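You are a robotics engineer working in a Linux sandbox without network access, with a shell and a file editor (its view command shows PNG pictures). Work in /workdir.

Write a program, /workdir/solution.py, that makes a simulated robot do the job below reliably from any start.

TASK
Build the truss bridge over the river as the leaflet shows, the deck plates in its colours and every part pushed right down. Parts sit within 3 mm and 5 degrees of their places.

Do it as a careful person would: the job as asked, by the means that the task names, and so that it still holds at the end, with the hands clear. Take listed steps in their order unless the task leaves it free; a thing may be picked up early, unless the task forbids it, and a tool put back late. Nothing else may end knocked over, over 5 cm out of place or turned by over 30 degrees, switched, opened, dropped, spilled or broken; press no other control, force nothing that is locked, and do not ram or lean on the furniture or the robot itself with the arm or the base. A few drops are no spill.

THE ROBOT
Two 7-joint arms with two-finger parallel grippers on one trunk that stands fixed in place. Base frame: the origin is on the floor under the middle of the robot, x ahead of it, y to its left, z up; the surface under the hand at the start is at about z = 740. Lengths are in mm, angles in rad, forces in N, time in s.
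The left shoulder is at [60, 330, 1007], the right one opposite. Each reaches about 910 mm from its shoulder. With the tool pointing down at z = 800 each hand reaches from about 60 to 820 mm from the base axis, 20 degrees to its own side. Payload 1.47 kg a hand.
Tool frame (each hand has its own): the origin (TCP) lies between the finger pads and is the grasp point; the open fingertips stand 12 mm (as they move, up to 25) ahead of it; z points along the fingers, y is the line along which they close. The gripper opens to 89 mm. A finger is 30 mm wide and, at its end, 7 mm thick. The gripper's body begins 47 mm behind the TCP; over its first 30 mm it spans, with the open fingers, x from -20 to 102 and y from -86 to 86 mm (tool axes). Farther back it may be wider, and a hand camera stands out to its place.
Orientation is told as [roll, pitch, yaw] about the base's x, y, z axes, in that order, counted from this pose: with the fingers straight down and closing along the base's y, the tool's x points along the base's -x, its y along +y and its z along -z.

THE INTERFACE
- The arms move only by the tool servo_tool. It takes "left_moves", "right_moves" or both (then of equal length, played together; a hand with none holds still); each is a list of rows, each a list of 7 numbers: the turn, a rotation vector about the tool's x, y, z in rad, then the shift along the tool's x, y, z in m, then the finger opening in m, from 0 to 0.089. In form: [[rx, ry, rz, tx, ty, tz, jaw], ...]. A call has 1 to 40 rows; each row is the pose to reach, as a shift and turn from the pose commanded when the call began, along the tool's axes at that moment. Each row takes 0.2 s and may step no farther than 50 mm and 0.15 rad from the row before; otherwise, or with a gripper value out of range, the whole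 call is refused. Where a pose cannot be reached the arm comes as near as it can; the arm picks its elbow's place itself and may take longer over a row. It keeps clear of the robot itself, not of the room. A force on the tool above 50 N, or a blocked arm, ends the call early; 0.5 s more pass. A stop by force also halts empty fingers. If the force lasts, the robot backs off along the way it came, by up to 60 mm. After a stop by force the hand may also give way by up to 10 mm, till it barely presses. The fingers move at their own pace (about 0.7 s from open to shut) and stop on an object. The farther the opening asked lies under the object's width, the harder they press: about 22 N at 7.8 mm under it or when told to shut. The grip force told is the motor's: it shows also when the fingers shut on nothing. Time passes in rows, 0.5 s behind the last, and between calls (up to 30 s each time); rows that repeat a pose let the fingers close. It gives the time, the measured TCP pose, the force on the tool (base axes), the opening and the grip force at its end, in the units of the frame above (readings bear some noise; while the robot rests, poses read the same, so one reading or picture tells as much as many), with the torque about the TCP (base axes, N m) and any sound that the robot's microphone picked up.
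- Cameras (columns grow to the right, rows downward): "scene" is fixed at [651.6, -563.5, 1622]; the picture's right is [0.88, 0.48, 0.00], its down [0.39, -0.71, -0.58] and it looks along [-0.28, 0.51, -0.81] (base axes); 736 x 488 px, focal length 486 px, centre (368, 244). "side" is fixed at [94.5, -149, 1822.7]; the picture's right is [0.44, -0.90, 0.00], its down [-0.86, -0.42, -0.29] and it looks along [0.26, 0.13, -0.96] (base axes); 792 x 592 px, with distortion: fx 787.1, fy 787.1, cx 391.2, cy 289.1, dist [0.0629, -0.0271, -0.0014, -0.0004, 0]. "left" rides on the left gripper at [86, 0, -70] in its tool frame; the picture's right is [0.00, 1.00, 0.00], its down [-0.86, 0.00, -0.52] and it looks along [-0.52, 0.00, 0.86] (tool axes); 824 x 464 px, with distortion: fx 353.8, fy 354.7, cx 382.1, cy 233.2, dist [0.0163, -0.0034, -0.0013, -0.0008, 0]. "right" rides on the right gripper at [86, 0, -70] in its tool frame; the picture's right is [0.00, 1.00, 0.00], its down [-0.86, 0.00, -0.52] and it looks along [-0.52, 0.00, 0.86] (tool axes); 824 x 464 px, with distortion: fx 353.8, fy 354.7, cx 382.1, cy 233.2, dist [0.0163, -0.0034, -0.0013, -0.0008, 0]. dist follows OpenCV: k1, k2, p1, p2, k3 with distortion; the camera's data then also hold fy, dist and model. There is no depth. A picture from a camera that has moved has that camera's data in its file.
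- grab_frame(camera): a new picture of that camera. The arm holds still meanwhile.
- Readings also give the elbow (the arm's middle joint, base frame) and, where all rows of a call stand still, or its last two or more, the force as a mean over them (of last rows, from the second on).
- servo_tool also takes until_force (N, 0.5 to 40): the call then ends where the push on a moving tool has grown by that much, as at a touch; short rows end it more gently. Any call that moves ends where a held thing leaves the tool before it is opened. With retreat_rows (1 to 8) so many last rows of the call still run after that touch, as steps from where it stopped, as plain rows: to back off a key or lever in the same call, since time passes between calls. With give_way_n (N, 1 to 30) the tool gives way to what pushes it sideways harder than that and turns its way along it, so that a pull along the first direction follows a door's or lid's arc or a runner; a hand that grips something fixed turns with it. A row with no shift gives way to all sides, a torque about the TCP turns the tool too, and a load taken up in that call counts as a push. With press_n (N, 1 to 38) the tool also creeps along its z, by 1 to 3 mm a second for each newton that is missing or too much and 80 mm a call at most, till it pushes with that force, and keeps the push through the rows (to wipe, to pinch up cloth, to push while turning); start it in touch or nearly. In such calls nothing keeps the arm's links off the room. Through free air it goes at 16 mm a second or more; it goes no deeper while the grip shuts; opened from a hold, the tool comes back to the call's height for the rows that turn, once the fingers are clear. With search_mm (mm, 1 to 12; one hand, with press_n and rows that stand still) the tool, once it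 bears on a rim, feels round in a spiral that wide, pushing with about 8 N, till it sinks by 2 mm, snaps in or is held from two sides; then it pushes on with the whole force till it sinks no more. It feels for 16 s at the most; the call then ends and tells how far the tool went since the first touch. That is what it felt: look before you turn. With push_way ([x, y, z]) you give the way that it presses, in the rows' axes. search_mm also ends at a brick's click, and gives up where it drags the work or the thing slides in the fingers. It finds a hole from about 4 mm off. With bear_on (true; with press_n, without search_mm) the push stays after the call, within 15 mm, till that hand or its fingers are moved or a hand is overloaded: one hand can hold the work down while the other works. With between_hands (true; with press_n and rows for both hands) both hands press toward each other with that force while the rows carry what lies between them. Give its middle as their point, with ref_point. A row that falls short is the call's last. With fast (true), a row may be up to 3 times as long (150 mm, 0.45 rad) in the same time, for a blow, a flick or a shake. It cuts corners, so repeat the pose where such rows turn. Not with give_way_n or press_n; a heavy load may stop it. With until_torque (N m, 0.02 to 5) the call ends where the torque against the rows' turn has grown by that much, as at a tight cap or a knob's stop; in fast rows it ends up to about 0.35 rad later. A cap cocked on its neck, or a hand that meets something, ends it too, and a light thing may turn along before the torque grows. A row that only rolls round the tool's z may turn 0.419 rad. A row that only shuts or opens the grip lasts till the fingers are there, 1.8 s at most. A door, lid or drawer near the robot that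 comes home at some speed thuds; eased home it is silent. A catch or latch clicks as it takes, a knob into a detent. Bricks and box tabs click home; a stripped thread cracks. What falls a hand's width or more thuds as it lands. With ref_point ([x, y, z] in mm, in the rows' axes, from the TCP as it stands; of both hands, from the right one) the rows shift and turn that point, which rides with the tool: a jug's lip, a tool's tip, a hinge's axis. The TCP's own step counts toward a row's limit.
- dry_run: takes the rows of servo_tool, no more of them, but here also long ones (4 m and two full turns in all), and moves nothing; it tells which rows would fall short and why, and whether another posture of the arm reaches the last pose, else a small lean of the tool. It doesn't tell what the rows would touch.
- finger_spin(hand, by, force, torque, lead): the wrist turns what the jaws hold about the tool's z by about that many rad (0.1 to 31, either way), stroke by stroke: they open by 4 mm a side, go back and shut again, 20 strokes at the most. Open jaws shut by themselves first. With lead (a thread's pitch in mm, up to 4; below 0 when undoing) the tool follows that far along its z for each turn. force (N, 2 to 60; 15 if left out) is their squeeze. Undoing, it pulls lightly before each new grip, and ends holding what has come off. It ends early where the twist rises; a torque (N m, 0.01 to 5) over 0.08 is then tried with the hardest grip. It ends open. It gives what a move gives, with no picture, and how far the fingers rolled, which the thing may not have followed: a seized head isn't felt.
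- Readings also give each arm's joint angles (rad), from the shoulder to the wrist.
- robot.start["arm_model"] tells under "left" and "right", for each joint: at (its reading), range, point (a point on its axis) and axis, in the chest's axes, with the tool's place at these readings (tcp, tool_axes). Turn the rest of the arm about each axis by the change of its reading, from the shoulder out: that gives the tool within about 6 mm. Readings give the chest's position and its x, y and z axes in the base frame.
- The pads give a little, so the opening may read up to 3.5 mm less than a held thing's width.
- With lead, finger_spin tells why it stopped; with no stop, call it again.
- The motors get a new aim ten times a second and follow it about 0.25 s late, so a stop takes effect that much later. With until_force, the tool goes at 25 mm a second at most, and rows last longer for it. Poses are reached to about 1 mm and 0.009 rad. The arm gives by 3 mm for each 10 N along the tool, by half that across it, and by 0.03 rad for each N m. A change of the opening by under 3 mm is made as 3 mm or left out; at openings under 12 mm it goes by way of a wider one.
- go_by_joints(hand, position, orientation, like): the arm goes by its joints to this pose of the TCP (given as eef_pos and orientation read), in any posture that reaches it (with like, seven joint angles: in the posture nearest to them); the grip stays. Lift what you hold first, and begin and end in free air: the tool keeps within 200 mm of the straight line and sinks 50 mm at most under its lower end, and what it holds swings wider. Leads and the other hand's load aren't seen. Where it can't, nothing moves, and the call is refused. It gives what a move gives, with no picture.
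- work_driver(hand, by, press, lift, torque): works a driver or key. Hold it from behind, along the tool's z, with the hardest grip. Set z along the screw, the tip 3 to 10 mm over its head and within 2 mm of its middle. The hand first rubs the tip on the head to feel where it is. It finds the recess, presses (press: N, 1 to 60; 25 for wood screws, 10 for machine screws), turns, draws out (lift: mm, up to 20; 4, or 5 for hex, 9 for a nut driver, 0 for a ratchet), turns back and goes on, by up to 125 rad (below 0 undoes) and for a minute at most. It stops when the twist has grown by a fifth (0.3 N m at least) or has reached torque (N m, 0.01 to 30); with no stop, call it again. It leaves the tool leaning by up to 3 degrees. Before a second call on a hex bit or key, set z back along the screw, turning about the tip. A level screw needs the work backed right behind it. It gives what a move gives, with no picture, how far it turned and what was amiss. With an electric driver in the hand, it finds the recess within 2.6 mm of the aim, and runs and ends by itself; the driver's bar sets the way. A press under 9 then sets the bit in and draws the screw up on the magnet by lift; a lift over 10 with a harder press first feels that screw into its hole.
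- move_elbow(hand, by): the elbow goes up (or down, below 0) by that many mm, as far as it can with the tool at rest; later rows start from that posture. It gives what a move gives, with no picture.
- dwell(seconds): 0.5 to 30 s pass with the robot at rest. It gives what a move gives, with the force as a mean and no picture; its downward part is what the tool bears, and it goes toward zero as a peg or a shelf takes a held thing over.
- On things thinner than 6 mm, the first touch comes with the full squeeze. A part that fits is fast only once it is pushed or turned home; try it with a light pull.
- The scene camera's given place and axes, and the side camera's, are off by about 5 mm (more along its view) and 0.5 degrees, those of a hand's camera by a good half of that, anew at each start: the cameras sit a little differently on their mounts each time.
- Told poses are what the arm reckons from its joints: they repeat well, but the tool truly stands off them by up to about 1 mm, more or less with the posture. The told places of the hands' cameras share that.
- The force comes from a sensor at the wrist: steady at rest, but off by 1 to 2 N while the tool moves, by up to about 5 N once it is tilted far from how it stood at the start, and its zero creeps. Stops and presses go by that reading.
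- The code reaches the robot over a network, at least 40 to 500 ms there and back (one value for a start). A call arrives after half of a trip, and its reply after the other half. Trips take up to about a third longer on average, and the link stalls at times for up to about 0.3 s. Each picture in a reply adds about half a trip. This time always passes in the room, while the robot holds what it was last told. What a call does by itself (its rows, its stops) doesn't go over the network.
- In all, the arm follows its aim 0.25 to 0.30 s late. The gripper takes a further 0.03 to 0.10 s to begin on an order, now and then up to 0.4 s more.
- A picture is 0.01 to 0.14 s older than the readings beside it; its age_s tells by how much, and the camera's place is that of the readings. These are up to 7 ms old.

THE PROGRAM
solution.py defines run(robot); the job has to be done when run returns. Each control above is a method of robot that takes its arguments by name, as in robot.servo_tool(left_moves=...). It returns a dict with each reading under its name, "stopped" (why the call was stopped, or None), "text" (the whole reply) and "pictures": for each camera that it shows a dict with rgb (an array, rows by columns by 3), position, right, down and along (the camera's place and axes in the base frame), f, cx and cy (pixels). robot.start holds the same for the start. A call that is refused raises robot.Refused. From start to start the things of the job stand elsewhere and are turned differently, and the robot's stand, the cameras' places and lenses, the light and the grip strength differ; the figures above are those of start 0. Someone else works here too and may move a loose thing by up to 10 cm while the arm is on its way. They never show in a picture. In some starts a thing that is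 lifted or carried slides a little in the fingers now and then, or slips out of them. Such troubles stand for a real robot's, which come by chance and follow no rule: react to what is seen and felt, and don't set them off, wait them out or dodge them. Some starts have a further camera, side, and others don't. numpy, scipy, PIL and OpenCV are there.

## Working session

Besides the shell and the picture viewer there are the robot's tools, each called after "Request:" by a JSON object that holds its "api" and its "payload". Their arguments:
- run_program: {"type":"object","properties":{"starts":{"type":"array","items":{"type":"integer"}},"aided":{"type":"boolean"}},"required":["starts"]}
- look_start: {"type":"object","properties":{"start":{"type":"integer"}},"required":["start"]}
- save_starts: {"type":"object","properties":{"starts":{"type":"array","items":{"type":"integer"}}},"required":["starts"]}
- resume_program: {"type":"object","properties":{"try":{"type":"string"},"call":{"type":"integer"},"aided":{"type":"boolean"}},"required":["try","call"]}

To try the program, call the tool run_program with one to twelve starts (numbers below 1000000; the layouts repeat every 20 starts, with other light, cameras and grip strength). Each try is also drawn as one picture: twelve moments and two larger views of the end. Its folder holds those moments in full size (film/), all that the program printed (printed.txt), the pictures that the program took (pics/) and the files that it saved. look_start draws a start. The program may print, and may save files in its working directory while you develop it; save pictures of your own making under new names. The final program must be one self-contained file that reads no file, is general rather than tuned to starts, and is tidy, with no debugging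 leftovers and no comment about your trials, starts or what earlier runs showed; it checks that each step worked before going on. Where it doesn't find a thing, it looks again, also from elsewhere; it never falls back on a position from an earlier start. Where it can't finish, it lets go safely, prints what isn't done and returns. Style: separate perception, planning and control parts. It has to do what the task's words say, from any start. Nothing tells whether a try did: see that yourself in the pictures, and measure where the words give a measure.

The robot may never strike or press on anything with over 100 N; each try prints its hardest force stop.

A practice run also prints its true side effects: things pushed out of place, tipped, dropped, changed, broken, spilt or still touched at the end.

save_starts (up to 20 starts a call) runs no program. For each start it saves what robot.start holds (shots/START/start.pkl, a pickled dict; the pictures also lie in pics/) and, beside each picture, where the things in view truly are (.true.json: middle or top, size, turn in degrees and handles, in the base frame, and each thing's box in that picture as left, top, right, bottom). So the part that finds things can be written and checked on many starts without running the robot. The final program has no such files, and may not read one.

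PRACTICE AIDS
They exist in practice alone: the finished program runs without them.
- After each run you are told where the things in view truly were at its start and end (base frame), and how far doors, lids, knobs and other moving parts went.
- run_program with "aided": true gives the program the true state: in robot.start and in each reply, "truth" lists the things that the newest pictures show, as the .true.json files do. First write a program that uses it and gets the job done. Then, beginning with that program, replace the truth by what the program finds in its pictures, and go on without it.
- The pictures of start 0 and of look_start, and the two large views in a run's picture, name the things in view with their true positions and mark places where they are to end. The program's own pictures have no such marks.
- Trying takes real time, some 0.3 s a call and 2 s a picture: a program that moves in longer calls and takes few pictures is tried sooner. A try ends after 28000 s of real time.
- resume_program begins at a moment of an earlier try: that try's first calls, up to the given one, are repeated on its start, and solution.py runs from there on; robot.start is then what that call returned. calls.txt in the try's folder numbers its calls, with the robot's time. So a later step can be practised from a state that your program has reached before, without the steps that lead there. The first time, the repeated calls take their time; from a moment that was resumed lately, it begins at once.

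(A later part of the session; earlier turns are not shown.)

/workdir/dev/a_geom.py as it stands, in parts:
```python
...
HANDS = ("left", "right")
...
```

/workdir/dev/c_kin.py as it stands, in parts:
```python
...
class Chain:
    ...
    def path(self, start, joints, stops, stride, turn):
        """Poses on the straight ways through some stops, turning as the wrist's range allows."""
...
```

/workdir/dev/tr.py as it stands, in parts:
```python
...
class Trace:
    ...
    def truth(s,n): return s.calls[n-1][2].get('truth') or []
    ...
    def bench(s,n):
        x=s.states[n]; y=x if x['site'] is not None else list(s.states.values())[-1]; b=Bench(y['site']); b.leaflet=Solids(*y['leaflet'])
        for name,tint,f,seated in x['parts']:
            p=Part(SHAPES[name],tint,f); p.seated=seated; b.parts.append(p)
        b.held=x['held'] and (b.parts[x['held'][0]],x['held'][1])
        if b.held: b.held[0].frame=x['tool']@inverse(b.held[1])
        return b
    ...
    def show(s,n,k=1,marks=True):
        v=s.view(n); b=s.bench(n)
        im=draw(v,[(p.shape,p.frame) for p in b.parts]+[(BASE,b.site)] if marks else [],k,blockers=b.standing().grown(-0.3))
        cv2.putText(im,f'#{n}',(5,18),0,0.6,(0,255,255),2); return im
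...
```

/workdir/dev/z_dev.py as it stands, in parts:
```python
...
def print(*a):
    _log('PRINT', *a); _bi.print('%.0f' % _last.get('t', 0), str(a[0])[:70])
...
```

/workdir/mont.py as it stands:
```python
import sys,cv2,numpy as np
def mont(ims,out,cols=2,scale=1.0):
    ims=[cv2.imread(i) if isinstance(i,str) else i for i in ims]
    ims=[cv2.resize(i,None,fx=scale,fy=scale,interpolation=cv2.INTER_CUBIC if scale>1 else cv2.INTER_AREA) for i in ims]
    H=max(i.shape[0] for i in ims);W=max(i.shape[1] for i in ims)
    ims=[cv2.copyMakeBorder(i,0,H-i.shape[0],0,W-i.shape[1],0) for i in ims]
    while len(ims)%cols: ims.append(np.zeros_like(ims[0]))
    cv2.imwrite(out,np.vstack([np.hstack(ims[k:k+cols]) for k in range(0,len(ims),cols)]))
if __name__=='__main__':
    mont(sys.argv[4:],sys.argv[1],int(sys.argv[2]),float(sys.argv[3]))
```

View /workdir/v/a.png

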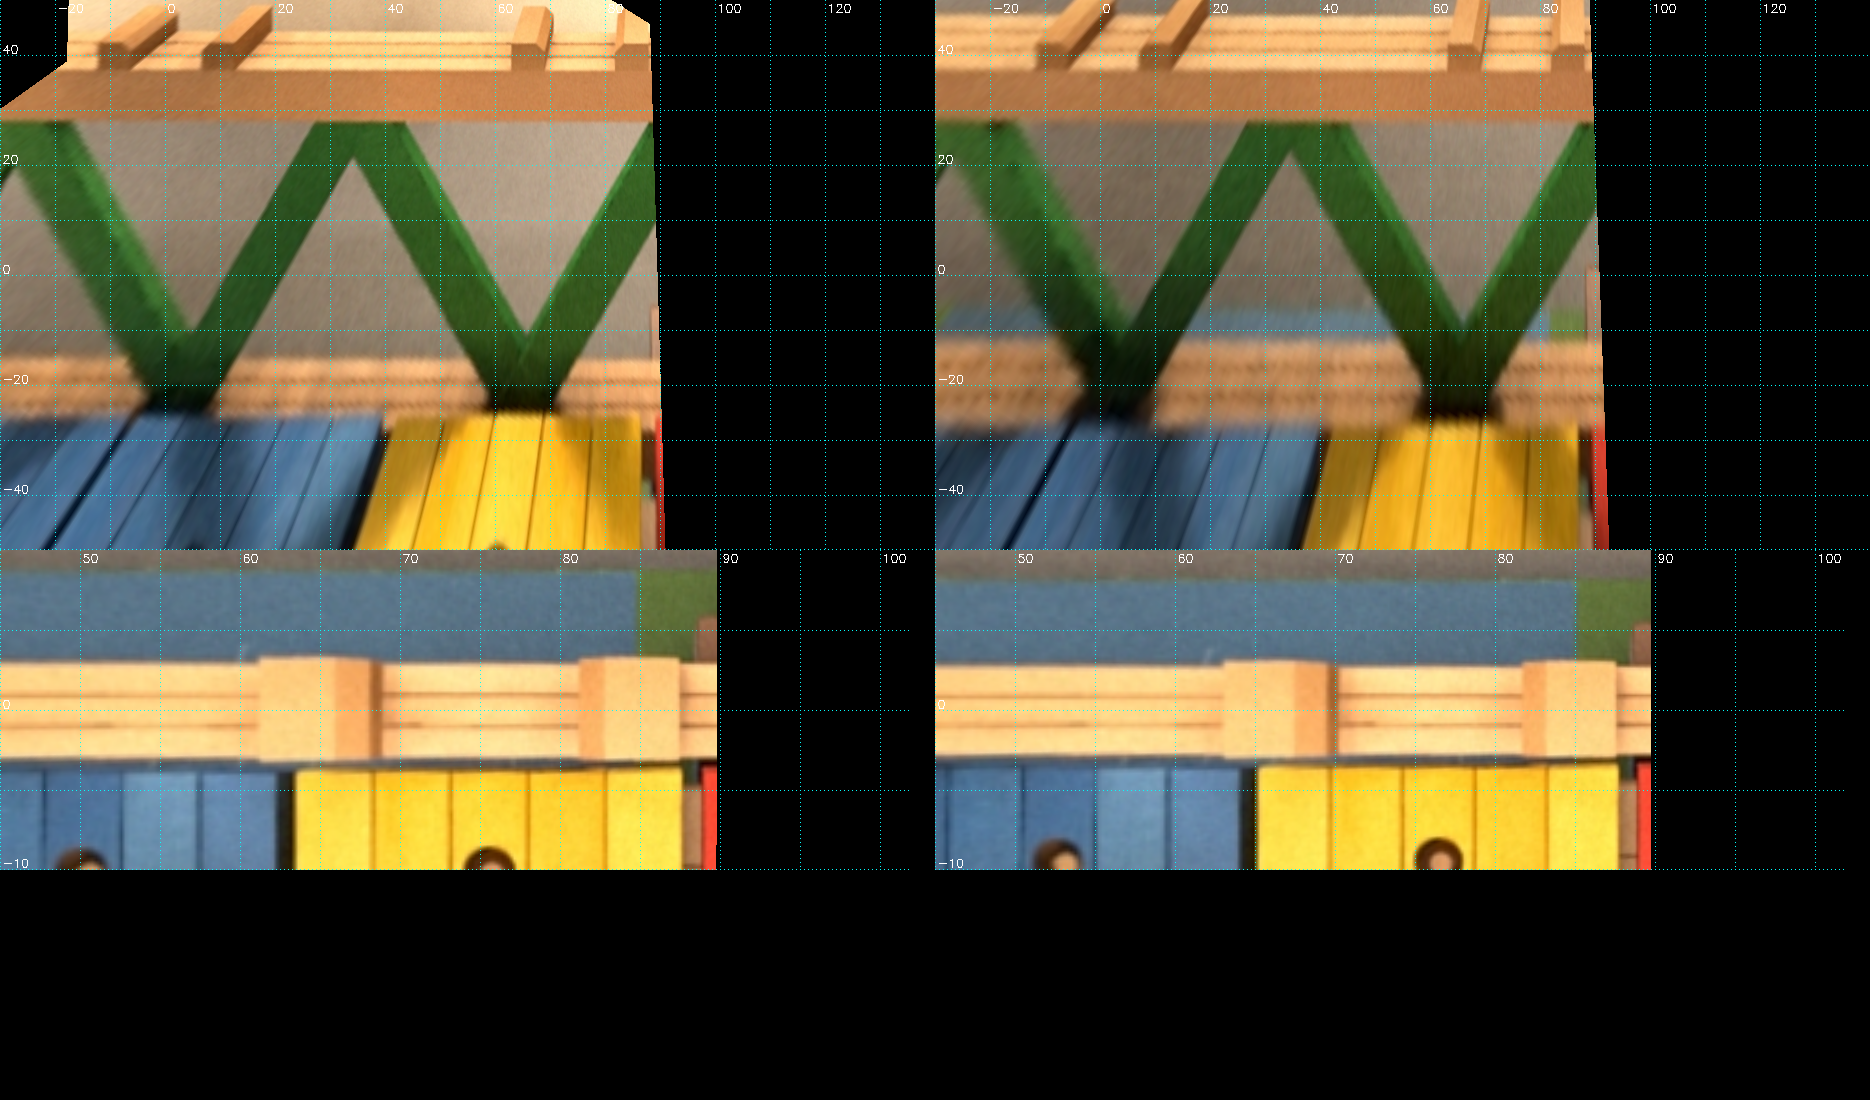

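```bash
cd /workdir && cat > v/lg.sh <<'E'
#!/bin/bash
# lg.sh run pattern before after max
grep -v " known \|candidates\|   elbow" runs/$1/out.txt | grep -m ${5:-1} -B ${3:-10} -A ${4:-1} -e "$2" | sed 's/  */ /g; s/truetilt/tt/; s/stopped in row//; s/on the base//' | cut -c1-170
E
chmod +x v/lg.sh; for s in 101 105 107 109; do echo "=== $s"; grep PRINT runs/010_start$s/out.txt | cut -c1-90 | head -5; done; echo; v/lg.sh 010_start101 PRINT 6 0; echo; v/lg.sh 010_start105 PRINT 22 0; echo;  v/lg.sh 010_start109 PRINT 8 0
```

```text
=== 101
 388.9 #203 PRINT The truss is no longer where it was.
 500.9 #248 PRINT The truss would not go into its place.
 512.4 #256 PRINT The truss did not stay as it was set down.
 562.3 #283 PRINT The truss is no longer where it was.
 609.1 #299 PRINT The truss is no longer where it was.
=== 105
 449.8 #230 PRINT The truss does not sit right.
 451.2 #232 PRINT The truss is no longer where it was.
 597.5 #283 PRINT No part can be brought to the truss at (0, 31) on the base.
 752.1 #336 PRINT No part can be brought to the truss at (0, 31) on the base.
 905.2 #389 PRINT No part can be brought to the truss at (0, 31) on the base.
=== 107
 188.7 #94 PRINT The fingers did not close on the girder.
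 217.4 #108 PRINT No sure way to take the girder was found.
 470.5 #258 PRINT The truss does not sit right.
 471.7 #260 PRINT The truss is no longer where it was.
 704.6 #344 PRINT The truss would not go into its place.
=== 109
 514.6 #243 PRINT The truss would not go into its place.
 553.2 #267 PRINT The truss does not sit right.
 554.9 #269 PRINT The truss is no longer where it was.
 724.5 #326 PRINT The truss is no longer where it was.
 980.7 #410 PRINT The truss would not go into its place.

 372.9 #195 seats True [[1.0, 0.8, 0.5], [1.0, 0.8, 0.3]]
 377.1 #198 follow True 0.82 red plate at [371.5 -98.2 819.7] tilt 1.3 | err [ 0.5 0.8 -0.3] tt 0
 377.1 #198 seats True [[0.9, 1.1, 0.2], [0.9, 1.3, -0.0]]
 377.1 #198 seated red plate at [371.5 -98.6 819.2] tilt 0.0 | err [ 0.5 0.4 -0.8] tt 0
 377.1 #198 Move left wood truss at [473. 10.3 797.5] tilt 0.0 | err [ 0. 0.3 -0.5] tt 0 pick [473. 10.3 844.1] [-0.0, 0.0, -1.0] jaw 24 the truss at (0, -31) 
 388.9 #203 confirm False 0.45 wood truss at [473. 10.3 797.5] tilt 0.0 | err [ 0. 0.3 -0.5] tt 0
 388.9 #203 PRINT The truss is no longer where it was.

 419.0 #209 pressed {} [-0.2 0. -0.1] F [-4.5, -0.4, 10.5]
 419.0 #210 follow True 0.63 wood truss at [342.4 61.7 838.7] tilt 0.5 | err [ 1.4 -0.3 -0.3] tt 1
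 419.0 #210 seats True [[3.3, 1.3, 1.6], [2.7, 1.3, -0.1]]
 423.7 #213 follow True 0.58 wood truss at [340.2 61.9 839.3] tilt 0.6 | err [ 0.2 -0.1 0.3] tt 0
 423.7 #213 seats True [[1.0, 1.6, 2.4], [0.3, 1.6, 0.4]]
 423.7 #213 seated wood truss at [340.2 61.3 838.1] tilt 0.1 | err [ 0.2 -0.7 -0.9] tt 0
 423.7 #213 Move left wood truss at [524. 59.9 795.9] tilt 0.0 | err [ 1. -0.1 -2.1] tt 0 pick [524. 59.9 842.5] [0.0, -0.0, -1.0] jaw 24 the truss at (0, 31) 
 427.1 #215 confirm True 0.64 wood truss at [523.7 62.8 796.7] tilt 3.3 | err [ 0.7 2.8 -1.3] tt 0
 432.5 #219 follow True 0.55 wood truss at [523.1 61.4 796.7] tilt 2.1 | err [ 0.1 1.4 -1.3] tt 0
 434.6 #220 picked 5.6 27.2 to [401.4 61. 841.4]
 437.5 #222 follow True 0.60 wood truss at [402.3 61.1 867.9] tilt 0.5 | err [ 1.3 1.1 -1.1] tt 2
 437.5 #222 seated wood pier at [371.3 165.7 783.9] tilt 0.0 | err [ 0.3 -0.3 -1.1] tt 0
 437.5 #222 seated wood pier at [371.6 -44.2 783.9] tilt 0.0 | err [ 0.6 -0.2 -1.1] tt 0
 441.7 #224 lowered 6.7 F [-0.5, 2.0, 0.2] off [0.3 1.1 6.7] [ 0. -0.1 0. ]
 444.1 #225 STOP  3 (left hand): it sank and bears again, or is held from two sides; the commanded pose is now the measured one
 444.1 #225 TXT the left tool went since the first touch: [0.1, -1.0, -5.7]
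 444.1 #225 pressed {'search_mm': 3} [ 1.1 -1.7 -7.1] F [-0.7, 0.3, -0.3]
 445.4 #226 pressed {} [ 1.3 -0.2 0.1] F [-3.2, 3.5, 11.3]
 445.4 #227 follow True 0.63 wood truss at [404.9 59.8 838.7] tilt 0.5 | err [ 1.9 -0.2 -0.3] tt 2
 445.4 #227 seats True [[2.2, -0.9, 1.2], [2.2, -0.9, 0.4]]
 449.8 #230 follow True 0.46 wood truss at [403. 62.3 847.2] tilt 1.8 | err [1. 2.3 8.2] tt 0
 449.8 #230 seats False [[0.3, 2.4, 12.3], [0.1, 2.5, 6.3]]
 449.8 #230 PRINT The truss does not sit right.

 501.1 #237 seated wood pier at [370.3 -43.6 786.1] tilt 0.0 | err [-0.7 1.4 1.1] tt 0
 505.3 #239 lowered 10.5 F [0.0, -0.7, 0.1] off [ 0.3 0. 10.5] [ 0.3 -0.5 -0.1]
 510.2 #240 STOP  3 (left hand): it sank and bears again, or is held from two sides; the commanded pose is now the measured one
 510.2 #240 TXT the left tool went since the first touch: [0.5, -1.1, -10.4]
 510.2 #240 pressed {'search_mm': 3} [ 0.8 -1.6 -10.7] F [-0.1, -0.2, 0.0]
 511.6 #241 pressed {} [ 1.5 -0.1 -0.2] F [-1.6, 3.1, 9.9]
 511.6 #242 follow True 0.59 wood truss at [341. 60.5 841.2] tilt 1.2 | err [1. 0.5 2.2] tt 1
 511.6 #242 seats False [[3.8, -1.7, -1.0], [1.7, -1.6, 3.2]]
 514.6 #243 PRINT The truss would not go into its place.
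```

```bash
cd /workdir && v/lg.sh 010_start100 "plate does not" 9 3 2; echo ======103; grep PRINT runs/010_start103/out.txt | cut -c1-90 | head -9; v/lg.sh 010_start103 "does not sit" 7 3 2
```

```text
 342.4 #184 picked 50.0 22.1 to [371.4 -49.5 818.9]
 348.7 #186 follow True 0.75 red plate at [370.5 -50.5 847.4] tilt 1.2 | err [-0.5 0.5 -1.6] tt 0
 348.7 #186 seated wood girder at [371.6 60.5 812.9] tilt 0.0 | err [-0.4 0.5 -1.1] tt 0
 352.9 #188 lowered -0.1 F [0.0, 0.2, 0.9] off [ 0.4 0.4 -0.1] [-0.6 -0. 0.2]
 354.1 #189 pressed {} [ 0.3 0.2 -0.3] F [-1.7, -1.1, 9.7]
 354.1 #190 follow True 0.79 red plate at [371.8 -49.3 819.1] tilt 0.8 | err [-0.2 0.7 -0.9] tt 0
 354.1 #190 seats True [[0.6, 0.1, 0.2], [0.6, 0.1, 0.3]]
 358.1 #193 follow True 0.77 red plate at [372. -49.9 821.7] tilt 2.8 | err [0. 0.1 1.7] tt 0
 358.1 #193 seats False [[0.9, -0.2, 2.8], [0.9, -0.1, 2.9]]
 358.1 #193 PRINT The plate does not sit right.
 358.1 #193 Move right red plate at [372. -49.9 821.7] tilt 2.8 | err [0. 0.1 1.7] tt 0 pick [372. -50.9 841.1] [0.01, 0.05, -1.0] jaw 68 the red plate at (110, 0) 
 365.7 #197 confirm True 0.71 red plate at [371.9 -49.5 820.5] tilt 9.9 | err [-0.1 0.5 0.5] tt 0
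 371.1 #201 follow True 0.85 red plate at [371.7 -49. 819.6] tilt 1.4 | err [-0.3 1. -0.4] tt 0
 372.9 #202 picked 50.0 22.0 to [371.2 -49.5 818.9]
 373.9 #204 follow True 0.75 red plate at [371.1 -50.6 848.1] tilt 1.3 | err [ 0.1 0.4 -0.9] tt 2
 373.9 #204 seated wood girder at [371.6 61. 812.8] tilt 0.0 | err [-0.4 1. -1.2] tt 0
 378.4 #206 lowered -0.0 F [-0.1, -0.1, 0.3] off [ 0.1 -0.2 -0. ] [-0.3 -0.1 0. ]
 379.6 #207 pressed {} [ 0.3 0.3 -0.5] F [-2.6, -2.4, 10.8]
 379.6 #208 follow True 0.86 red plate at [371.7 -48.2 819.4] tilt 1.2 | err [-0.3 0.8 -0.6] tt 0
 379.6 #208 seats True [[0.5, 0.9, 0.6], [0.5, 0.9, 0.7]]
 383.6 #211 follow True 0.82 red plate at [371.9 -47.8 821.4] tilt 2.8 | err [-0.1 1.2 1.4] tt 0
 383.6 #211 seats False [[0.7, 1.4, 2.6], [0.7, 1.5, 2.5]]
 383.6 #211 PRINT The plate does not sit right.
 383.6 #211 Move right red plate at [371.9 -47.8 821.4] tilt 2.8 | err [-0.1 1.2 1.4] tt 0 pick [371.9 -48.7 840.8] [-0.0, 0.05, -1.0] jaw 68 the red plate at (110, 0) 
 384.7 #213 confirm True 0.80 red plate at [371.6 -48.1 819.8] tilt 2.3 | err [-0.4 0.9 -0.2] tt 0
 389.9 #217 follow True 0.82 red plate at [371.3 -48.3 819.5] tilt 1.1 | err [-0.7 0.7 -0.5] tt 0
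======103
 378.1 #190 PRINT The plate does not sit right.
 562.0 #293 PRINT The part slipped out of the fingers.
 611.4 #317 PRINT The tie does not sit right.
 612.9 #319 PRINT The right hand did not get where it was to go.
 612.9 #319 PRINT The right hand did not get where it was to go.
 612.9 #319 PRINT The right hand did not get where it was to go.
 612.9 #319 PRINT The right hand did not get where it was to go.
 612.9 #319 PRINT The right hand did not get where it was to go.
 612.9 #319 PRINT The right hand did not get where it was to go.
 368.0 #183 seated wood girder at [420.1 -37.7 814.9] tilt 0.0 | err [0.1 0.3 0.9] tt 0
 372.6 #185 lowered -0.0 F [0.5, -0.4, 0.4] off [ 0. -0.4 -0. ] [ 0.2 -0.3 -0.2]
 373.9 #186 pressed {} [ 0.3 -0.2 -0.5] F [-2.2, 0.8, 9.8]
 373.9 #187 follow True 0.80 red plate at [420.1 72.4 821.8] tilt 1.9 | err [ 0.1 -0.6 1.8] tt 0
 373.9 #187 seats True [[0.4, -0.0, 0.8], [0.4, -0.1, 1.0]]
 378.1 #190 follow True 0.77 red plate at [420. 72.9 823.4] tilt 3.0 | err [ 0. -0.1 3.4] tt 0
 378.1 #190 seats False [[0.2, 0.5, 2.5], [0.2, 0.3, 2.5]]
 378.1 #190 PRINT The plate does not sit right.
 378.1 #190 Move left red plate at [420. 72.9 823.4] tilt 3.0 | err [ 0. -0.1 3.4] tt 0 pick [420. 74. 842.8] [0.0, -0.05, -1.0] jaw 68 the red plate at (-110, 0) 
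 379.5 #192 confirm True 0.82 red plate at [420.1 72.4 822.7] tilt 3.2 | err [ 0.1 -0.6 2.7] tt 0
 385.1 #196 follow True 0.73 red plate at [420.3 72.3 821.9] tilt 2.0 | err [ 0.3 -0.7 1.9] tt 0
--
 601.1 #310 seated wood truss at [450.9 -38.9 839.5] tilt 0.0 | err [-0.1 0.1 0.5] tt 0
 605.9 #312 lowered 0.4 F [0.0, 0.2, 0.7] off [0.6 0. 0.4] [ 0.1 -0.5 -0.3]
 607.2 #313 pressed {} [ 0.8 0.5 -0.1] F [-0.4, -2.7, 11.4]
 607.2 #314 follow True 0.79 wood tie at [ 421.7 -113.7 883.1] tilt 0.9 | err [-0.3 0.3 1.1] tt 0
 607.2 #314 seats True [[1.7, 0.5, 0.1], [1.7, 0.4, 1.0]]
 611.4 #317 follow True 0.77 wood tie at [ 419.3 -113.8 885.1] tilt 1.6 | err [-0.7 0.2 3.1] tt 0
 611.4 #317 seats False [[-0.7, 0.4, 1.9], [-0.7, 0.3, 3.4]]
 611.4 #317 PRINT The tie does not sit right.
 611.4 #317 Move right wood tie at [ 419.3 -113.8 885.1] tilt 1.6 | err [-0.7 0.2 3.1] tt 0 pick [ 418.8 -113.6 903.5] [0.02, -0.01, -1.0] jaw 30 the tie at (75, 0) 
 612.9 #319 confirm True 0.61 wood tie at [ 419.9 -113.5 883.2] tilt 179.6 | err [-0.1 0.5 1.2] tt 0
 612.9 #319 PRINT The right hand did not get where it was to go.
```

```bash
cd /workdir && echo ==112; v/lg.sh 010_start112 "did not get" 14 2 1; echo ==106; v/lg.sh 010_start106 "did not get" 8 3 1; echo ==102;  v/lg.sh 010_start102 "met something" 4 0 3
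```

```text
==112
 129.0 #51 follow True 0.77 wood pier at [420.2 114.3 784.1] tilt 0.3 | err [-0.8 0.3 -0.9] tt 0
 129.0 #51 seats True [[0.5, -0.4, -1.2], [0.5, -0.4, -0.9]]
 129.0 #51 seated wood pier at [420.1 114.3 784.3] tilt 0.0 | err [-0.9 0.3 -0.7] tt 0
 129.0 #51 Move right wood pier at [ 545.8 -265.9 779.8] tilt 2.0 | err [-0.2 0.1 -1.2] tt 3 pick [ 546. -266.7 805.5] [-0.01, 0.03, -1.0] jaw 50 the pier at (105, 0) 
 138.5 #54 confirm True 0.69 wood pier at [ 545.2 -265.2 780.1] tilt 2.9 | err [-0.8 0.8 -0.9] tt 3
 147.6 #58 PRINT The fingers did not close on the pier.
 149.3 #59 Move right wood pier at [ 545.2 -265.2 780.1] tilt 2.9 | err [53.2 56.8 13.1] tt 90 pick [ 545.2 -266.5 805.7] [0.0, 0.05, -1.0] jaw 50 the pier at (105, 0) 
 156.1 #62 confirm False 0.05 wood pier at [ 545.2 -265.2 780.1] tilt 2.9 | err [53.2 56.8 13.1] tt 90
 156.1 #62 PRINT The pier is no longer where it was.
 174.0 #70 confirm True 0.75 blue plate at [ 583.9 -361.1 756. ] tilt 0.0 | err [-0.1 0.9 -0. ] tt 0
 174.0 #70 confirm True 0.74 yellow plate at [ 380.6 -270.8 756. ] tilt 0.0 | err [-0.4 0.2 -0. ] tt 0
 174.0 #70 confirm True 0.65 red plate at [ 418.7 -440.6 745. ] tilt 0.0 | err [-0.3 -0.6 -0. ] tt 0
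 174.0 #70 confirm True 0.72 wood tie at [ 290.8 -175.7 759. ] tilt 0.0 | err [-1.2 1.3 -0. ] tt 0
 174.0 #70 Move right wood pier at [ 491.3 -321.1 767. ] tilt 90.0 | err [-0.7 0.9 -0. ] tt 90 pick [ 535.3 -348.2 777.5] [-0.74, 0.45, -0.5] jaw 58 None
 174.0 #70 PRINT The right hand did not get where it was to go.
 174.0 #70 Move right wood pier at [ 491.3 -321.1 767. ] tilt 90.0 | err [-0.7 0.9 -0. ] tt 90 pick [ 535.3 -348.2 777.5] [-0.74, 0.45, -0.5] jaw 58 None
 174.0 #70 PRINT The right hand did not get where it was to go.
==106
 156.5 #72 pressed {} [ 0. 0.1 -0.1] F [-2.5, -4.3, 12.2]
 156.5 #73 follow True 0.77 wood pier at [ 370.6 -144.9 783.1] tilt 0.7 | err [ 1.6 0.1 -2.9] tt 0
 156.5 #73 seats True [[1.1, -1.2, 0.1], [1.1, -0.7, 0.5]]
 161.2 #76 follow True 0.70 wood pier at [ 371.5 -144.9 781.6] tilt 0.4 | err [ 2.5 0.1 -3.4] tt 0
 161.2 #76 seats True [[2.0, -1.2, -1.4], [2.0, -1.0, -1.1]]
 161.2 #76 seated wood pier at [ 371.1 -145. 781.8] tilt 0.0 | err [ 2.1 0. -3.2] tt 0
 161.2 #76 Move left wood pier at [407.7 262.1 764.4] tilt 90.0 | err [-1.3 0.1 -2.6] tt 90 pick [378.5 256. 777.7] [0.71, 0.04, -0.71] jaw 67 None
 172.7 #79 TXT left hand out of reach, approached as far as the arm can: row 17 (row 17: joint 2, 4 at its end (1 is at the shoulder); short by 15.0 mm and 0.0 rad)
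 172.7 #79 PRINT The left hand did not get where it was to go.
 173.7 #80 TXT left hand out of reach, approached as far as the arm can: row 1
 191.7 #89 confirm True 0.67 wood truss at [473.6 -40. 794.4] tilt 0.0 | err [ 0.6 -0. -3.6] tt 0
 191.7 #89 confirm True 0.76 red plate at [ 419.8 -487.2 742.4] tilt 0.0 | err [-1.2 1.8 -2.6] tt 0
==102
 186.7 #85 TXT head pan, tilt: [0.122, 1.056]
 186.7 #86 confirm True 0.87 wood girder at [268.9 59.9 758.6] tilt 0.0 | err [-0.1 -0.1 -1.4] tt 0
 188.3 #87 TXT head pan, tilt: [0.122, 1.056]
 191.0 #88 TXT head pan, tilt: [0.122, 1.056]
 191.0 #88 PRINT The fingers met something on their way to the girder.
--
 198.9 #91 TXT head pan, tilt: [0.122, 1.056]
 198.9 #92 confirm True 0.87 wood girder at [269. 60.3 758.6] tilt 0.0 | err [-0. 0.3 -1.4] tt 0
 200.3 #93 TXT head pan, tilt: [0.122, 1.056]
 203.2 #94 TXT head pan, tilt: [0.122, 1.056]
 203.2 #94 PRINT The fingers met something on their way to the girder.
--
 212.5 #98 TXT head pan, tilt: [0.122, 1.056]
 212.5 #99 confirm True 0.86 wood girder at [268.9 60. 758.6] tilt 0.0 | err [-0.1 -0. -1.4] tt 0
 214.2 #100 TXT head pan, tilt: [0.122, 1.056]
 217.2 #101 TXT head pan, tilt: [0.122, 1.056]
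 217.2 #101 PRINT The fingers met something on their way to the girder.
```

```bash
cd /workdir && echo ==104; v/lg.sh 010_start104 "met something\|did not stay" 7 0 2; echo ==107; v/lg.sh 010_start107 "girder.$\|No sure" 6 0 2; echo ==110;  v/lg.sh 010_start110 "met something" 3 0 3
```

```text
==104
 192.2 #94 follow True 0.80 blue plate at [411.1 386.5 754.7] tilt 0.7 | err [-0.9 0.5 -1.3] tt 0
 193.9 #95 picked 50.0 28.4 to [370.8 31.7 818.8]
 200.1 #96 STOP  28 (left hand): the held thing left the tool; the commanded pose is now the measured one
 200.1 #96 PRINT The part slipped out of the fingers.
 208.3 #100 follow False 0.05 blue plate at [411.3 386.3 784.5] tilt 0.2 | err [106.3 41.3 28.5] tt 0
 212.3 #102 lowered 1.4 F [0.0, 0.4, 0.1] off [-0.4 -0.1 1.4] [0.2 0. 0.2]
 215.9 #105 confirm False 0.03 blue plate at [411. 386.2 756.2] tilt 0.2 | err [106. 41.2 0.2] tt 0
 215.9 #105 PRINT The plate did not stay as it was set down.
--
 347.3 #175 follow True 0.85 yellow plate at [371.4 75.2 819. ] tilt 0.2 | err [-0.6 0.2 -1. ] tt 0
 347.3 #175 seats True [[0.1, -0.6, -0.1], [0.1, -0.6, -0.1]]
 351.3 #178 follow True 0.92 yellow plate at [371.8 75.3 819.2] tilt 0.4 | err [-0.2 0.3 -0.8] tt 0
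 351.3 #178 seats True [[0.4, -0.5, 0.1], [0.4, -0.5, -0.0]]
 351.3 #178 seated yellow plate at [371.8 75.2 819. ] tilt 0.0 | err [-0.2 0.2 -1. ] tt 0
 351.3 #178 Move right yellow plate at [ 283.3 -348.3 754.8] tilt 0.0 | err [ 0.3 0.7 -1.2] tt 0 pick [ 283.3 -348.3 774.2] [-0.0, 0.0, -1.0] jaw 68 the yellow plate at (
 362.7 #183 confirm True 0.88 yellow plate at [ 283.1 -349.2 754.8] tilt 0.0 | err [ 0.1 -0.2 -1.2] tt 0
 367.0 #185 PRINT The fingers met something on their way to the plate.
==107
 170.7 #85 follow True 0.75 wood pier at [370.3 -94.7 784.8] tilt 0.4 | err [ 0.3 1.3 -0.2] tt 0
 170.7 #85 seats True [[0.2, -0.6, -0.8], [0.2, -0.3, -0.5]]
 170.7 #85 seated wood pier at [369.9 -94.6 785.3] tilt 0.0 | err [-0.1 1.4 0.3] tt 0
 170.7 #85 Move left wood girder at [268.3 9.6 760.7] tilt 0.0 | err [-0.7 -0.4 0.7] tt 0 pick [268.3 9.6 776.6] [-0.0, -0.0, -1.0] jaw 64 the girder at (0, 0) 
 180.3 #89 confirm True 0.82 wood girder at [269.2 10.3 760.7] tilt 0.0 | err [0.2 0.3 0.7] tt 0
 186.2 #93 follow False 0.30 wood girder at [269.2 10.3 760.7] tilt 0.0 | err [-2.8 99.3 0.7] tt 0
 188.7 #94 PRINT The fingers did not close on the girder.
 190.1 #95 Move left wood girder at [269.2 10.3 760.7] tilt 0.0 | err [-2.8 99.3 0.7] tt 0 pick [269.2 10.3 776.6] [0.0, 0.0, -1.0] jaw 64 the girder at (0, 0) 
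 196.5 #98 confirm True 0.52 wood girder at [271.8 -83.6 762. ] tilt 1.0 | err [-0.2 5.4 2. ] tt 0
 213.5 #105 confirm True 0.54 wood girder at [ 273.8 -173.5 760.7] tilt 0.0 | err [ 1.8 -84.5 0.7] tt 0
 217.4 #108 confirm True 0.82 wood girder at [271.6 -89.5 760.7] tilt 0.0 | err [-0.4 -0.5 0.7] tt 0
 217.4 #108 PRINT No sure way to take the girder was found.
==110
 517.5 #236 seated wood truss at [401.2 -89.9 838.5] tilt 0.0 | err [ 0.2 0.1 -0.5] tt 0
 517.5 #236 Move left wood tie at [360.5 99.2 758.4] tilt 0.0 | err [ 0.5 0.2 -0.6] tt 0 pick [360.5 99.2 776.8] [-0.0, 0.0, -1.0] jaw 21 the tie at (-75, 0) 
 527.8 #240 confirm True 0.83 wood tie at [359.8 99.2 758.5] tilt 0.0 | err [-0.2 0.2 -0.5] tt 0
 532.4 #242 PRINT The fingers met something on their way to the tie.
 534.1 #243 Move left wood tie at [359.8 99.2 758.5] tilt 0.0 | err [-0.2 0.2 -0.5] tt 0 pick [359.8 99.2 776.8] [-0.0, 0.0, -1.0] jaw 21 the tie at (-75, 0) 
 541.4 #246 confirm True 0.84 wood tie at [360.1 99.3 758.5] tilt 0.0 | err [ 0.1 0.3 -0.5] tt 0
 546.2 #248 PRINT The fingers met something on their way to the tie.
```

```bash
cd /workdir && export OMP_NUM_THREADS=1 OPENBLAS_NUM_THREADS=1 && cat v/c3.py; cat > v/c6.py <<'E'
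import sys; sys.path.insert(0,'/workdir/dev')
from tr import *
T=Trace(sys.argv[1])
for n in map(int,sys.argv[2:]):
    name,k,r=T.calls[n-1]
    h=[h for h in HANDS if h+'_moves' in k or k.get('hand')==h or k.get('camera')==h][0]
    rows=np.array(k.get(h+'_moves',[[0]*7]))
    print(n,name,h,{a:b for a,b in k.items() if 'moves' not in a},len(rows),'last',rows[-1,:3],rows[-1,3:]*1000,'\n   ->',r[h+'_eef_pos'],r[h+'_orientation'],'op',r[h+'_opening'],'F',r[h+'_wrist_force'],'J',r[h+'_joint angles'],(r['stopped'] or '')[:120])
E
python v/c6.py 010_start102 86 87 88 93 94; python v/c6.py 010_start104 96 97 183 184 185;  python v/c6.py 010_start110 241 242 248; grep -c "head pan" runs/010*/out.txt | tr '\n' ' '
```

```text
import sys; sys.path.insert(0,'/workdir/dev')
from tr import *
T=Trace(sys.argv[1]); ch=T.chains()
for n in range(int(sys.argv[2]),int(sys.argv[3])):
    name,k,r=T.calls[n-1]
    if name=='grab_frame' or isinstance(r,str): continue
    h=k.get('hand') or ('left' if 'left_moves' in k else 'right')
    ro,pi,ya=r[h+'_orientation']; tool=pose(r[h+'_eef_pos'],tool_axes(ya,pi,ro)); q=ch[h].posture(tool)
    print(n,name,h[0],len(k.get(h+'_moves',[])),'t %.1f'%r['t'],np.array(r[h+'_eef_pos']),np.array(r[h+'_orientation']),np.array(r[h+'_joint angles']),'ideal',q,'elbow',np.array(r[h+'_elbow']).round(),None if q is None else ch[h].forward(q)[1][3].round())
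print(ch['left'].limits.T)
96 servo_tool left {} 28 last [-0.02 -0.   -2.87] [330.97 131.77 -64.07   0.  ] 
   -> [369.6, 31.1, 867.1] [0.004, -0.009, -1.574] op 10.4 F [0.4, -0.2, 0.0] J [-0.853, -0.283, 1.592, 2.332, 0.391, 0.836, 2.04] stopped in row 28 (left hand): the held thing left the tool; the commanded pose is now the measured one
97 servo_tool left {} 4 last [ 0. -0.  0.] [ -0.27   0.12 -30.     0.  ] 
   -> [369.5, 31.2, 896.9] [0.006, -0.009, -1.576] op 0.0 F [0.7, 0.2, -0.1] J [-0.691, -0.311, 1.407, 2.295, 0.393, 0.929, 2.033] 
241 servo_tool left {} 2 last [-0. -0.  0.] [ 2.53  0.13 30.98 21.  ] 
   -> [360.0, 98.6, 826.0] [0.003, -0.007, 3.033] op 21.6 F [-0.3, -0.1, 0.5] J [0.112, -0.059, 0.548, 2.555, 0.063, 0.642, 0.501] 
242 servo_tool left {'until_force': 8} 10 last [0. 0. 0.] [ 0.  0. 50. 21.] 
   -> [359.8, 98.7, 785.3] [0.005, -0.004, 3.033] op 21.6 F [-0.4, -0.3, 0.3] J [0.108, 0.075, 0.536, 2.58, -0.065, 0.499, 0.592] stopped in row 10 (left hand): the force on the tool changed by as much as was asked; the commanded pose now lies on the
248 servo_tool left {'until_force': 8} 10 last [0. 0. 0.] [ 0.  0. 50. 21.] 
   -> [360.5, 99.8, 783.9] [-0.007, 0.002, -0.11] op 21.6 F [-1.2, 1.3, 1.4] J [0.443, 0.068, 0.204, 2.583, -0.014, 0.489, -2.592] stopped in row 10 (left hand): the force on the tool changed by as much as was asked; the commanded pose now lies on the
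runs/010_start100/out.txt:0 runs/010_start101/out.txt:0 runs/010_start102/out.txt:201 runs/010_start103/out.txt:0 runs/010_start104/out.txt:0 runs/010_start105/out.txt:0 runs/010_start106/out.txt:0 runs/010_start107/out.txt:0 runs/010_start108/out.txt:0 runs/010_start109/out.txt:0 runs/010_start110/out.txt:0 runs/010_start112/out.txt:0 Traceback (most recent call last):
  File "/workdir/v/c6.py", line 8, in <module>
    print(n,name,h,{a:b for a,b in k.items() if 'moves' not in a},len(rows),'last',rows[-1,:3],rows[-1,3:]*1000,'\n   ->',r[h+'_eef_pos'],r[h+'_orientation'],'op',r[h+'_opening'],'F',r[h+'_wrist_force'],'J',r[h+'_joint angles'],(r['stopped'] or '')[:120])
                                                                                                                          ~^^^^^^^^^^^^^^
KeyError: 'left_eef_pos'
Traceback (most recent call last):
  File "/workdir/v/c6.py", line 8, in <module>
    print(n,name,h,{a:b for a,b in k.items() if 'moves' not in a},len(rows),'last',rows[-1,:3],rows[-1,3:]*1000,'\n   ->',r[h+'_eef_pos'],r[h+'_orientation'],'op',r[h+'_opening'],'F',r[h+'_wrist_force'],'J',r[h+'_joint angles'],(r['stopped'] or '')[:120])
                                                                                                                          ~^^^^^^^^^^^^^^
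KeyError: 'right_eef_pos'
```

```bash
cd /workdir && export OMP_NUM_THREADS=1 OPENBLAS_NUM_THREADS=1 && sed -i "s/    h=\[h for h in HANDS/    if name=='grab_frame': continue\n    h=[h for h in HANDS/" v/c6.py; python v/c6.py 010_start102 87 88 94 101; python v/c6.py 010_start104 184 185; sed -n '/517.5 #236 Move/,/picked/p' runs/010_start110/out.txt | cut -c1-200 | tail -5; cat > v/m2.py <<'E'
import sys; sys.path.insert(0,'/workdir/dev')
from tr import *
ims=[Trace(r).show(n) for r,n in (('010_start110',240),('010_start102',86),('010_start104',183),('010_start107',98))]
mont(ims,'/workdir/v/a.png',2)
E
python v/m2.py
```

```text
87 servo_tool left {} 2 last [-0.  0. -0.] [-1.23 -1.08 30.78 64.  ] 
   -> [269.8, 60.1, 824.9] [0.004, 0.005, 1.58] op 64.4 F [0.1, -0.1, -0.2] J [0.429, -0.19, 0.497, 2.684, 0.164, 0.628, -0.777] 
88 servo_tool left {'until_force': 8} 10 last [-0.  0. -0.] [ 0.  0. 50. 64.] 
   -> [269.9, 59.4, 777.1] [-0.003, 0.007, 1.58] op 64.4 F [-1.2, 0.3, 4.5] J [0.396, -0.012, 0.517, 2.716, 0.019, 0.431, -0.665] 
94 servo_tool left {'until_force': 8} 10 last [0. 0. 0.] [ 0.  0. 50. 64.] 
   -> [268.9, 59.5, 777.1] [0.003, -0.003, -1.567] op 64.4 F [-1.8, 0.2, 3.0] J [-0.552, -0.112, 1.513, 2.709, 0.258, 0.449, 2.3] stopped in row 10 (left hand): the force on the tool changed by as much as was asked; the commanded pose now lies on the
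101 servo_tool left {'until_force': 8} 10 last [-0.  0. -0.] [ 0.  0. 50. 64.] 
   -> [269.0, 40.5, 777.3] [0.002, 0.001, 1.571] op 64.4 F [-0.2, 0.2, 0.7] J [0.564, 0.033, 0.375, 2.658, -0.021, 0.452, -0.613] stopped in row 10 (left hand): the force on the tool changed by as much as was asked; the commanded pose now lies on the
184 servo_tool right {} 2 last [-0.  0.  0.] [-0.06  0.92 30.   68.  ] 
   -> [282.4, -349.1, 823.7] [0.002, -0.005, 3.068] op 68.0 F [0.0, -0.3, 0.4] J [-0.552, -0.763, 0.616, 3.04, 0.557, 0.85, -0.398] 
185 servo_tool right {'until_force': 8} 10 last [0. 0. 0.] [ 0. -0. 50. 68.] 
   -> [283.0, -349.1, 778.2] [-0.002, -0.003, 3.068] op 68.0 F [-0.1, -0.5, 1.9] J [-0.511, -0.489, 0.621, 3.082, 0.562, 0.541, -0.372] stopped in row 10 (right hand): the force on the tool changed by as much as was asked; the commanded pose now lies on th
 546.2 #248 PRINT The fingers met something on their way to the tie.
 547.9 #249 Move left wood tie at [360.1  99.3 758.5] tilt 0.0 | err [ 0.1  0.3 -0.5] truetilt 0 pick [353.7  99.9 779.9] [0.26, -0.03, -0.97] jaw 30 the tie at (-75, 0) on the base
 555.3 #252   confirm True 0.80 wood tie at [360.1  99.  758.5] tilt 0.0 | err [ 0.1  0.  -0.5] truetilt 0
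 562.2 #256   follow True 0.77 wood tie at [360.   98.9 758.2] tilt 0.5 | err [-0.  -0.1 -0.8] truetilt 0
 564.6 #257   picked 12.0 28.3 to [370.1 -15.3 881.6]
```

View /workdir/v/a.png

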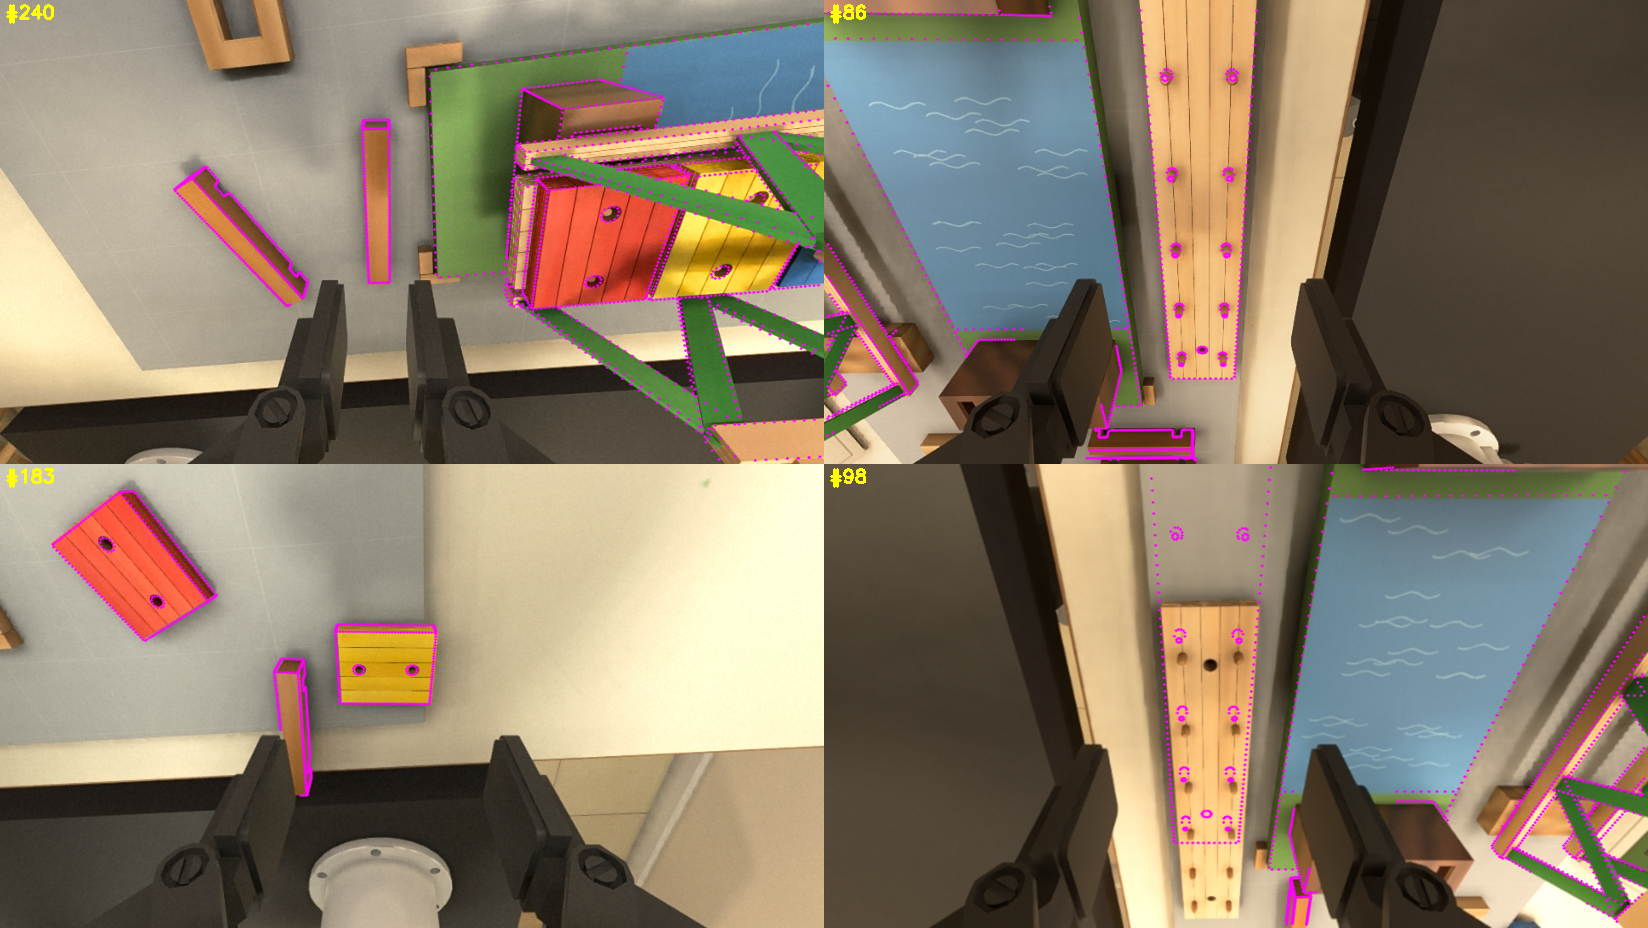

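```bash
cd /workdir && export OMP_NUM_THREADS=1 OPENBLAS_NUM_THREADS=1 && grep -v "head pan\| known\|elbow" runs/010_start102/out.txt | sed -n '1,3p;/217.2 #101 PRINT/,/seated wood girder/p' | sed 's/  */ /g'| cut -c1-190 | head -24; python - <<'E'
import sys; sys.path.insert(0,'/workdir/dev')
from tr import *
T=Trace('010_start102')
print(T.calls[87][2]['text'][:900])
print(T.start.keys(), T.start['chest position'])
for t in T.truth(86): print(t)
b=T.bench(86); print(b.site[:3,3])
E
ls runs/010_start102 runs/010_start102/film
```

```text
 21.8 #15 cal left [370. 59.9 756.5] [ 86.3 1.6 -69.7] [ 10. -15.]
 48.4 #30 cal right [370.2 60.6 756.7] [ 85.4 -4.1 -66.3] [ 9. -17.]
 58.4 #35 leaflet ['red', 'yellow', 'blue', 'blue', 'yellow', 'red'] [656.4 107.6 871.3]
 217.2 #101 PRINT The fingers met something on their way to the girder.
 218.6 #102 Move left wood girder at [268.9 60. 758.6] tilt 0.0 | err [-0.1 -0. -1.4] truetilt 0 pick [268.8 79.5 774.5] [0.0, 0.0, -1.0] jaw 64 the girder at (0, 0) on the base
 220.3 #104 confirm True 0.87 wood girder at [268.8 60.3 758.6] tilt 0.0 | err [-0.2 0.3 -1.4] truetilt 0
 226.0 #108 follow True 0.83 wood girder at [268.4 60.1 758.6] tilt 0.2 | err [ 0.4 0.1 -1.4] truetilt 0
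 228.1 #109 picked 46.0 28.0 to [369.6 60.9 808.4]
 235.6 #112 follow True 0.82 wood girder at [370. 60.9 842.3] tilt 0.1 | err [-0. -0.1 -1.7] truetilt 0
 235.6 #112 seated wood pier at [368.9 165.7 783.6] tilt 0.0 | err [-0.1 0.7 -1.4] truetilt 0
 235.6 #112 seated wood pier at [371.2 -44. 783.6] tilt 0.0 | err [ 1.2 0. -1.4] truetilt 0
 240.4 #114 lowered -0.1 F [0.2, 0.1, 0.3] off [-0.3 -0.4 -0.1] [-0.1 -0.1 0.1]
 241.7 #115 pressed {} [ 0.3 -0.2 -0.1] F [-3.8, 3.8, 11.2]
 241.7 #116 follow True 0.86 wood girder at [370. 60.2 812.3] tilt 0.1 | err [ 0. 0.2 -1.7] truetilt 0
 241.7 #116 seats True [[0.0, -0.6, -0.4], [0.0, -0.6, -0.1]]
 246.1 #119 follow True 0.88 wood girder at [370. 60.4 812.8] tilt 0.1 | err [-0. 0.4 -1.2] truetilt 0
 246.1 #119 seats True [[-0.2, -0.5, 0.2], [0.1, -0.5, 0.4]]
 246.1 #119 seated wood girder at [370. 60.3 812.8] tilt 0.0 | err [-0. 0.3 -1.2] truetilt 0
t: 191.0
left_eef_pos: [269.9, 59.4, 777.1]
left_orientation: [-0.003, 0.007, 1.58]
left_wrist_force: [-1.2, 0.3, 4.5]
left_torque: [0.03, -0.19, 0.03]
left_opening: 64.4
left_finger_force: 0.6
left_joint angles: [0.396, -0.012, 0.517, 2.716, 0.019, 0.431, -0.665]
left_elbow: [89.1, 290.1, 1300.9]
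right_eef_pos: [339.8, -389.6, 1000.5]
right_orientation: [-0.002, 0.0, -1.567]
right_wrist_force: [0.1, 0.1, -0.4]
right_torque: [-0.02, 0.01, -0.01]
right_opening: 44.5
right_finger_force: 0.0
right_joint angles: [0.293, -0.73, -0.391, 2.515, -0.265, 1.328, -1.513]
right_elbow: [-86.2, -395.0, 1258.1]
left joints allow a turn about the tool's z of: [2.269, -3.665]
chest position: [-0.2, 0.3, 1007.1]
chest axes: [[1.0, 0.0, 0.0001], [0.0, 1.0, 0.0], [-0.0001, 0.0, 1.0]]
head pan, tilt: [0.122, 1.056]
dict_keys(['stopped', 'text', 't', 'left_eef_pos', 'left_orientation', 'left_wrist_force', 'left_torque', 'left_opening', 'left_finger_force', 'left_joint angles', 'left_elbow', 'right_eef_pos', 'right_orientation', 'right_wrist_force', 'right_torque', 'right_opening', 'right_finger_force', 'right_joint angles', 'right_elbow', 'chest position', 'chest axes', 'head pan, tilt', 'truth', 'pictures', 'arm_model']) [-0.1, 0.3, 1007.1]
{'name': 'bridge pier', 'centre': [369.0, 165.0, 785.0], 'size': [32.0, 88.0, 58.0], 'yaw': -90.0, 'tilt': 0, 'foot_top_z': [756.0, 814.0]}
{'name': 'bridge pier', 'centre': [370.0, -44.0, 785.0], 'size': [32.0, 88.0, 58.0], 'yaw': -90.0, 'tilt': 0, 'foot_top_z': [756.0, 814.0]}
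{'name': 'pegged girder', 'centre': [269.0, 60.0, 760.0], 'size': [270.0, 46.0, 18.0], 'yaw': -90.0, 'tilt': 0, 'foot_top_z': [751.0, 769.0]}
{'name': 'deck plate', 'centre': [387.0, -146.0, 756.0], 'size': [42.0, 50.0, 10.0], 'yaw': -49.0, 'tilt': 0, 'foot_top_z': [751.0, 761.0]}
{'name': 'deck plate', 'centre': [326.0, 424.0, 756.0], 'size': [42.0, 50.0, 10.0], 'yaw': -101.0, 'tilt': 0, 'foot_top_z': [751.0, 761.0]}
{'name': 'deck plate', 'centre': [395.0, 395.0, 756.0], 'size': [42.0, 50.0, 10.0], 'yaw': -90.0, 'tilt': 0, 'foot_top_z': [751.0, 761.0]}
{'name': 'deck plate', 'centre': [426.0, -310.0, 756.0], 'size': [42.0, 50.0, 10.0], 'yaw': 89.0, 'tilt': 0, 'foot_top_z': [751.0, 761.0]}
{'name': 'deck plate', 'centre': [338.0, -333.0, 752.0], 'size': [42.0, 50.0, 10.0], 'yaw': 84.0, 'tilt': 18, 'foot_top_z': [740.0, 764.0]}
{'name': 'deck plate', 'centre': [521.0, 421.0, 756.0], 'size': [42.0, 50.0, 10.0], 'yaw': 40.0, 'tilt': 0, 'foot_top_z': [751.0, 761.0]}
{'name': 'side truss', 'centre': [473.0, 60.0, 798.0], 'size': [270.0, 6.0, 92.0], 'yaw': -90.0, 'tilt': 0, 'foot_top_z': [752.0, 844.0]}
{'name': 'side truss', 'centre': [523.0, 60.0, 798.0], 'size': [270.0, 6.0, 92.0], 'yaw': -90.0, 'tilt': 0, 'foot_top_z': [752.0, 844.0]}
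{'name': 'notched tie', 'centre': [320.0, 278.0, 759.0], 'size': [12.0, 88.0, 16.0], 'yaw': -90.0, 'tilt': 0, 'foot_top_z': [751.0, 767.0]}
{'name': 'notched tie', 'centre': [320.0, 327.0, 759.0], 'size': [12.0, 88.0, 16.0], 'yaw': -90.0, 'tilt': 0, 'foot_top_z': [751.0, 767.0]}
{'name': 'notched tie', 'centre': [250.0, -336.0, 748.0], 'size': [12.0, 88.0, 16.0], 'yaw': 71.0, 'tilt': 0, 'foot_top_z': [740.0, 756.0]}
{'name': 'river base', 'centre': [369.0, 61.0, 758.0], 'size': [320.0, 110.0, 14.0], 'yaw': -90.0, 'tilt': 0, 'foot_top_z': [751.0, 765.0]}
{'name': 'bridge project board', 'centre': [395.0, 60.0, 752.0], 'size': [760.0, 310.0, 24.0], 'yaw': -90.0, 'tilt': 0, 'foot_top_z': [740.0, 764.0]}
[370.08  60.23 756.59]
runs/010_start102:
calls.txt
film
film.png
out.txt
pics
printed.txt
solution.py
trace.pkl

runs/010_start102/film:
00_0s.png
01_28s.png
02_47s.png
03_103s.png
04_135s.png
05_168s.png
06_211s.png
07_252s.png
08_319s.png
09_402s.png
10_471s.png
11_572s.png
```

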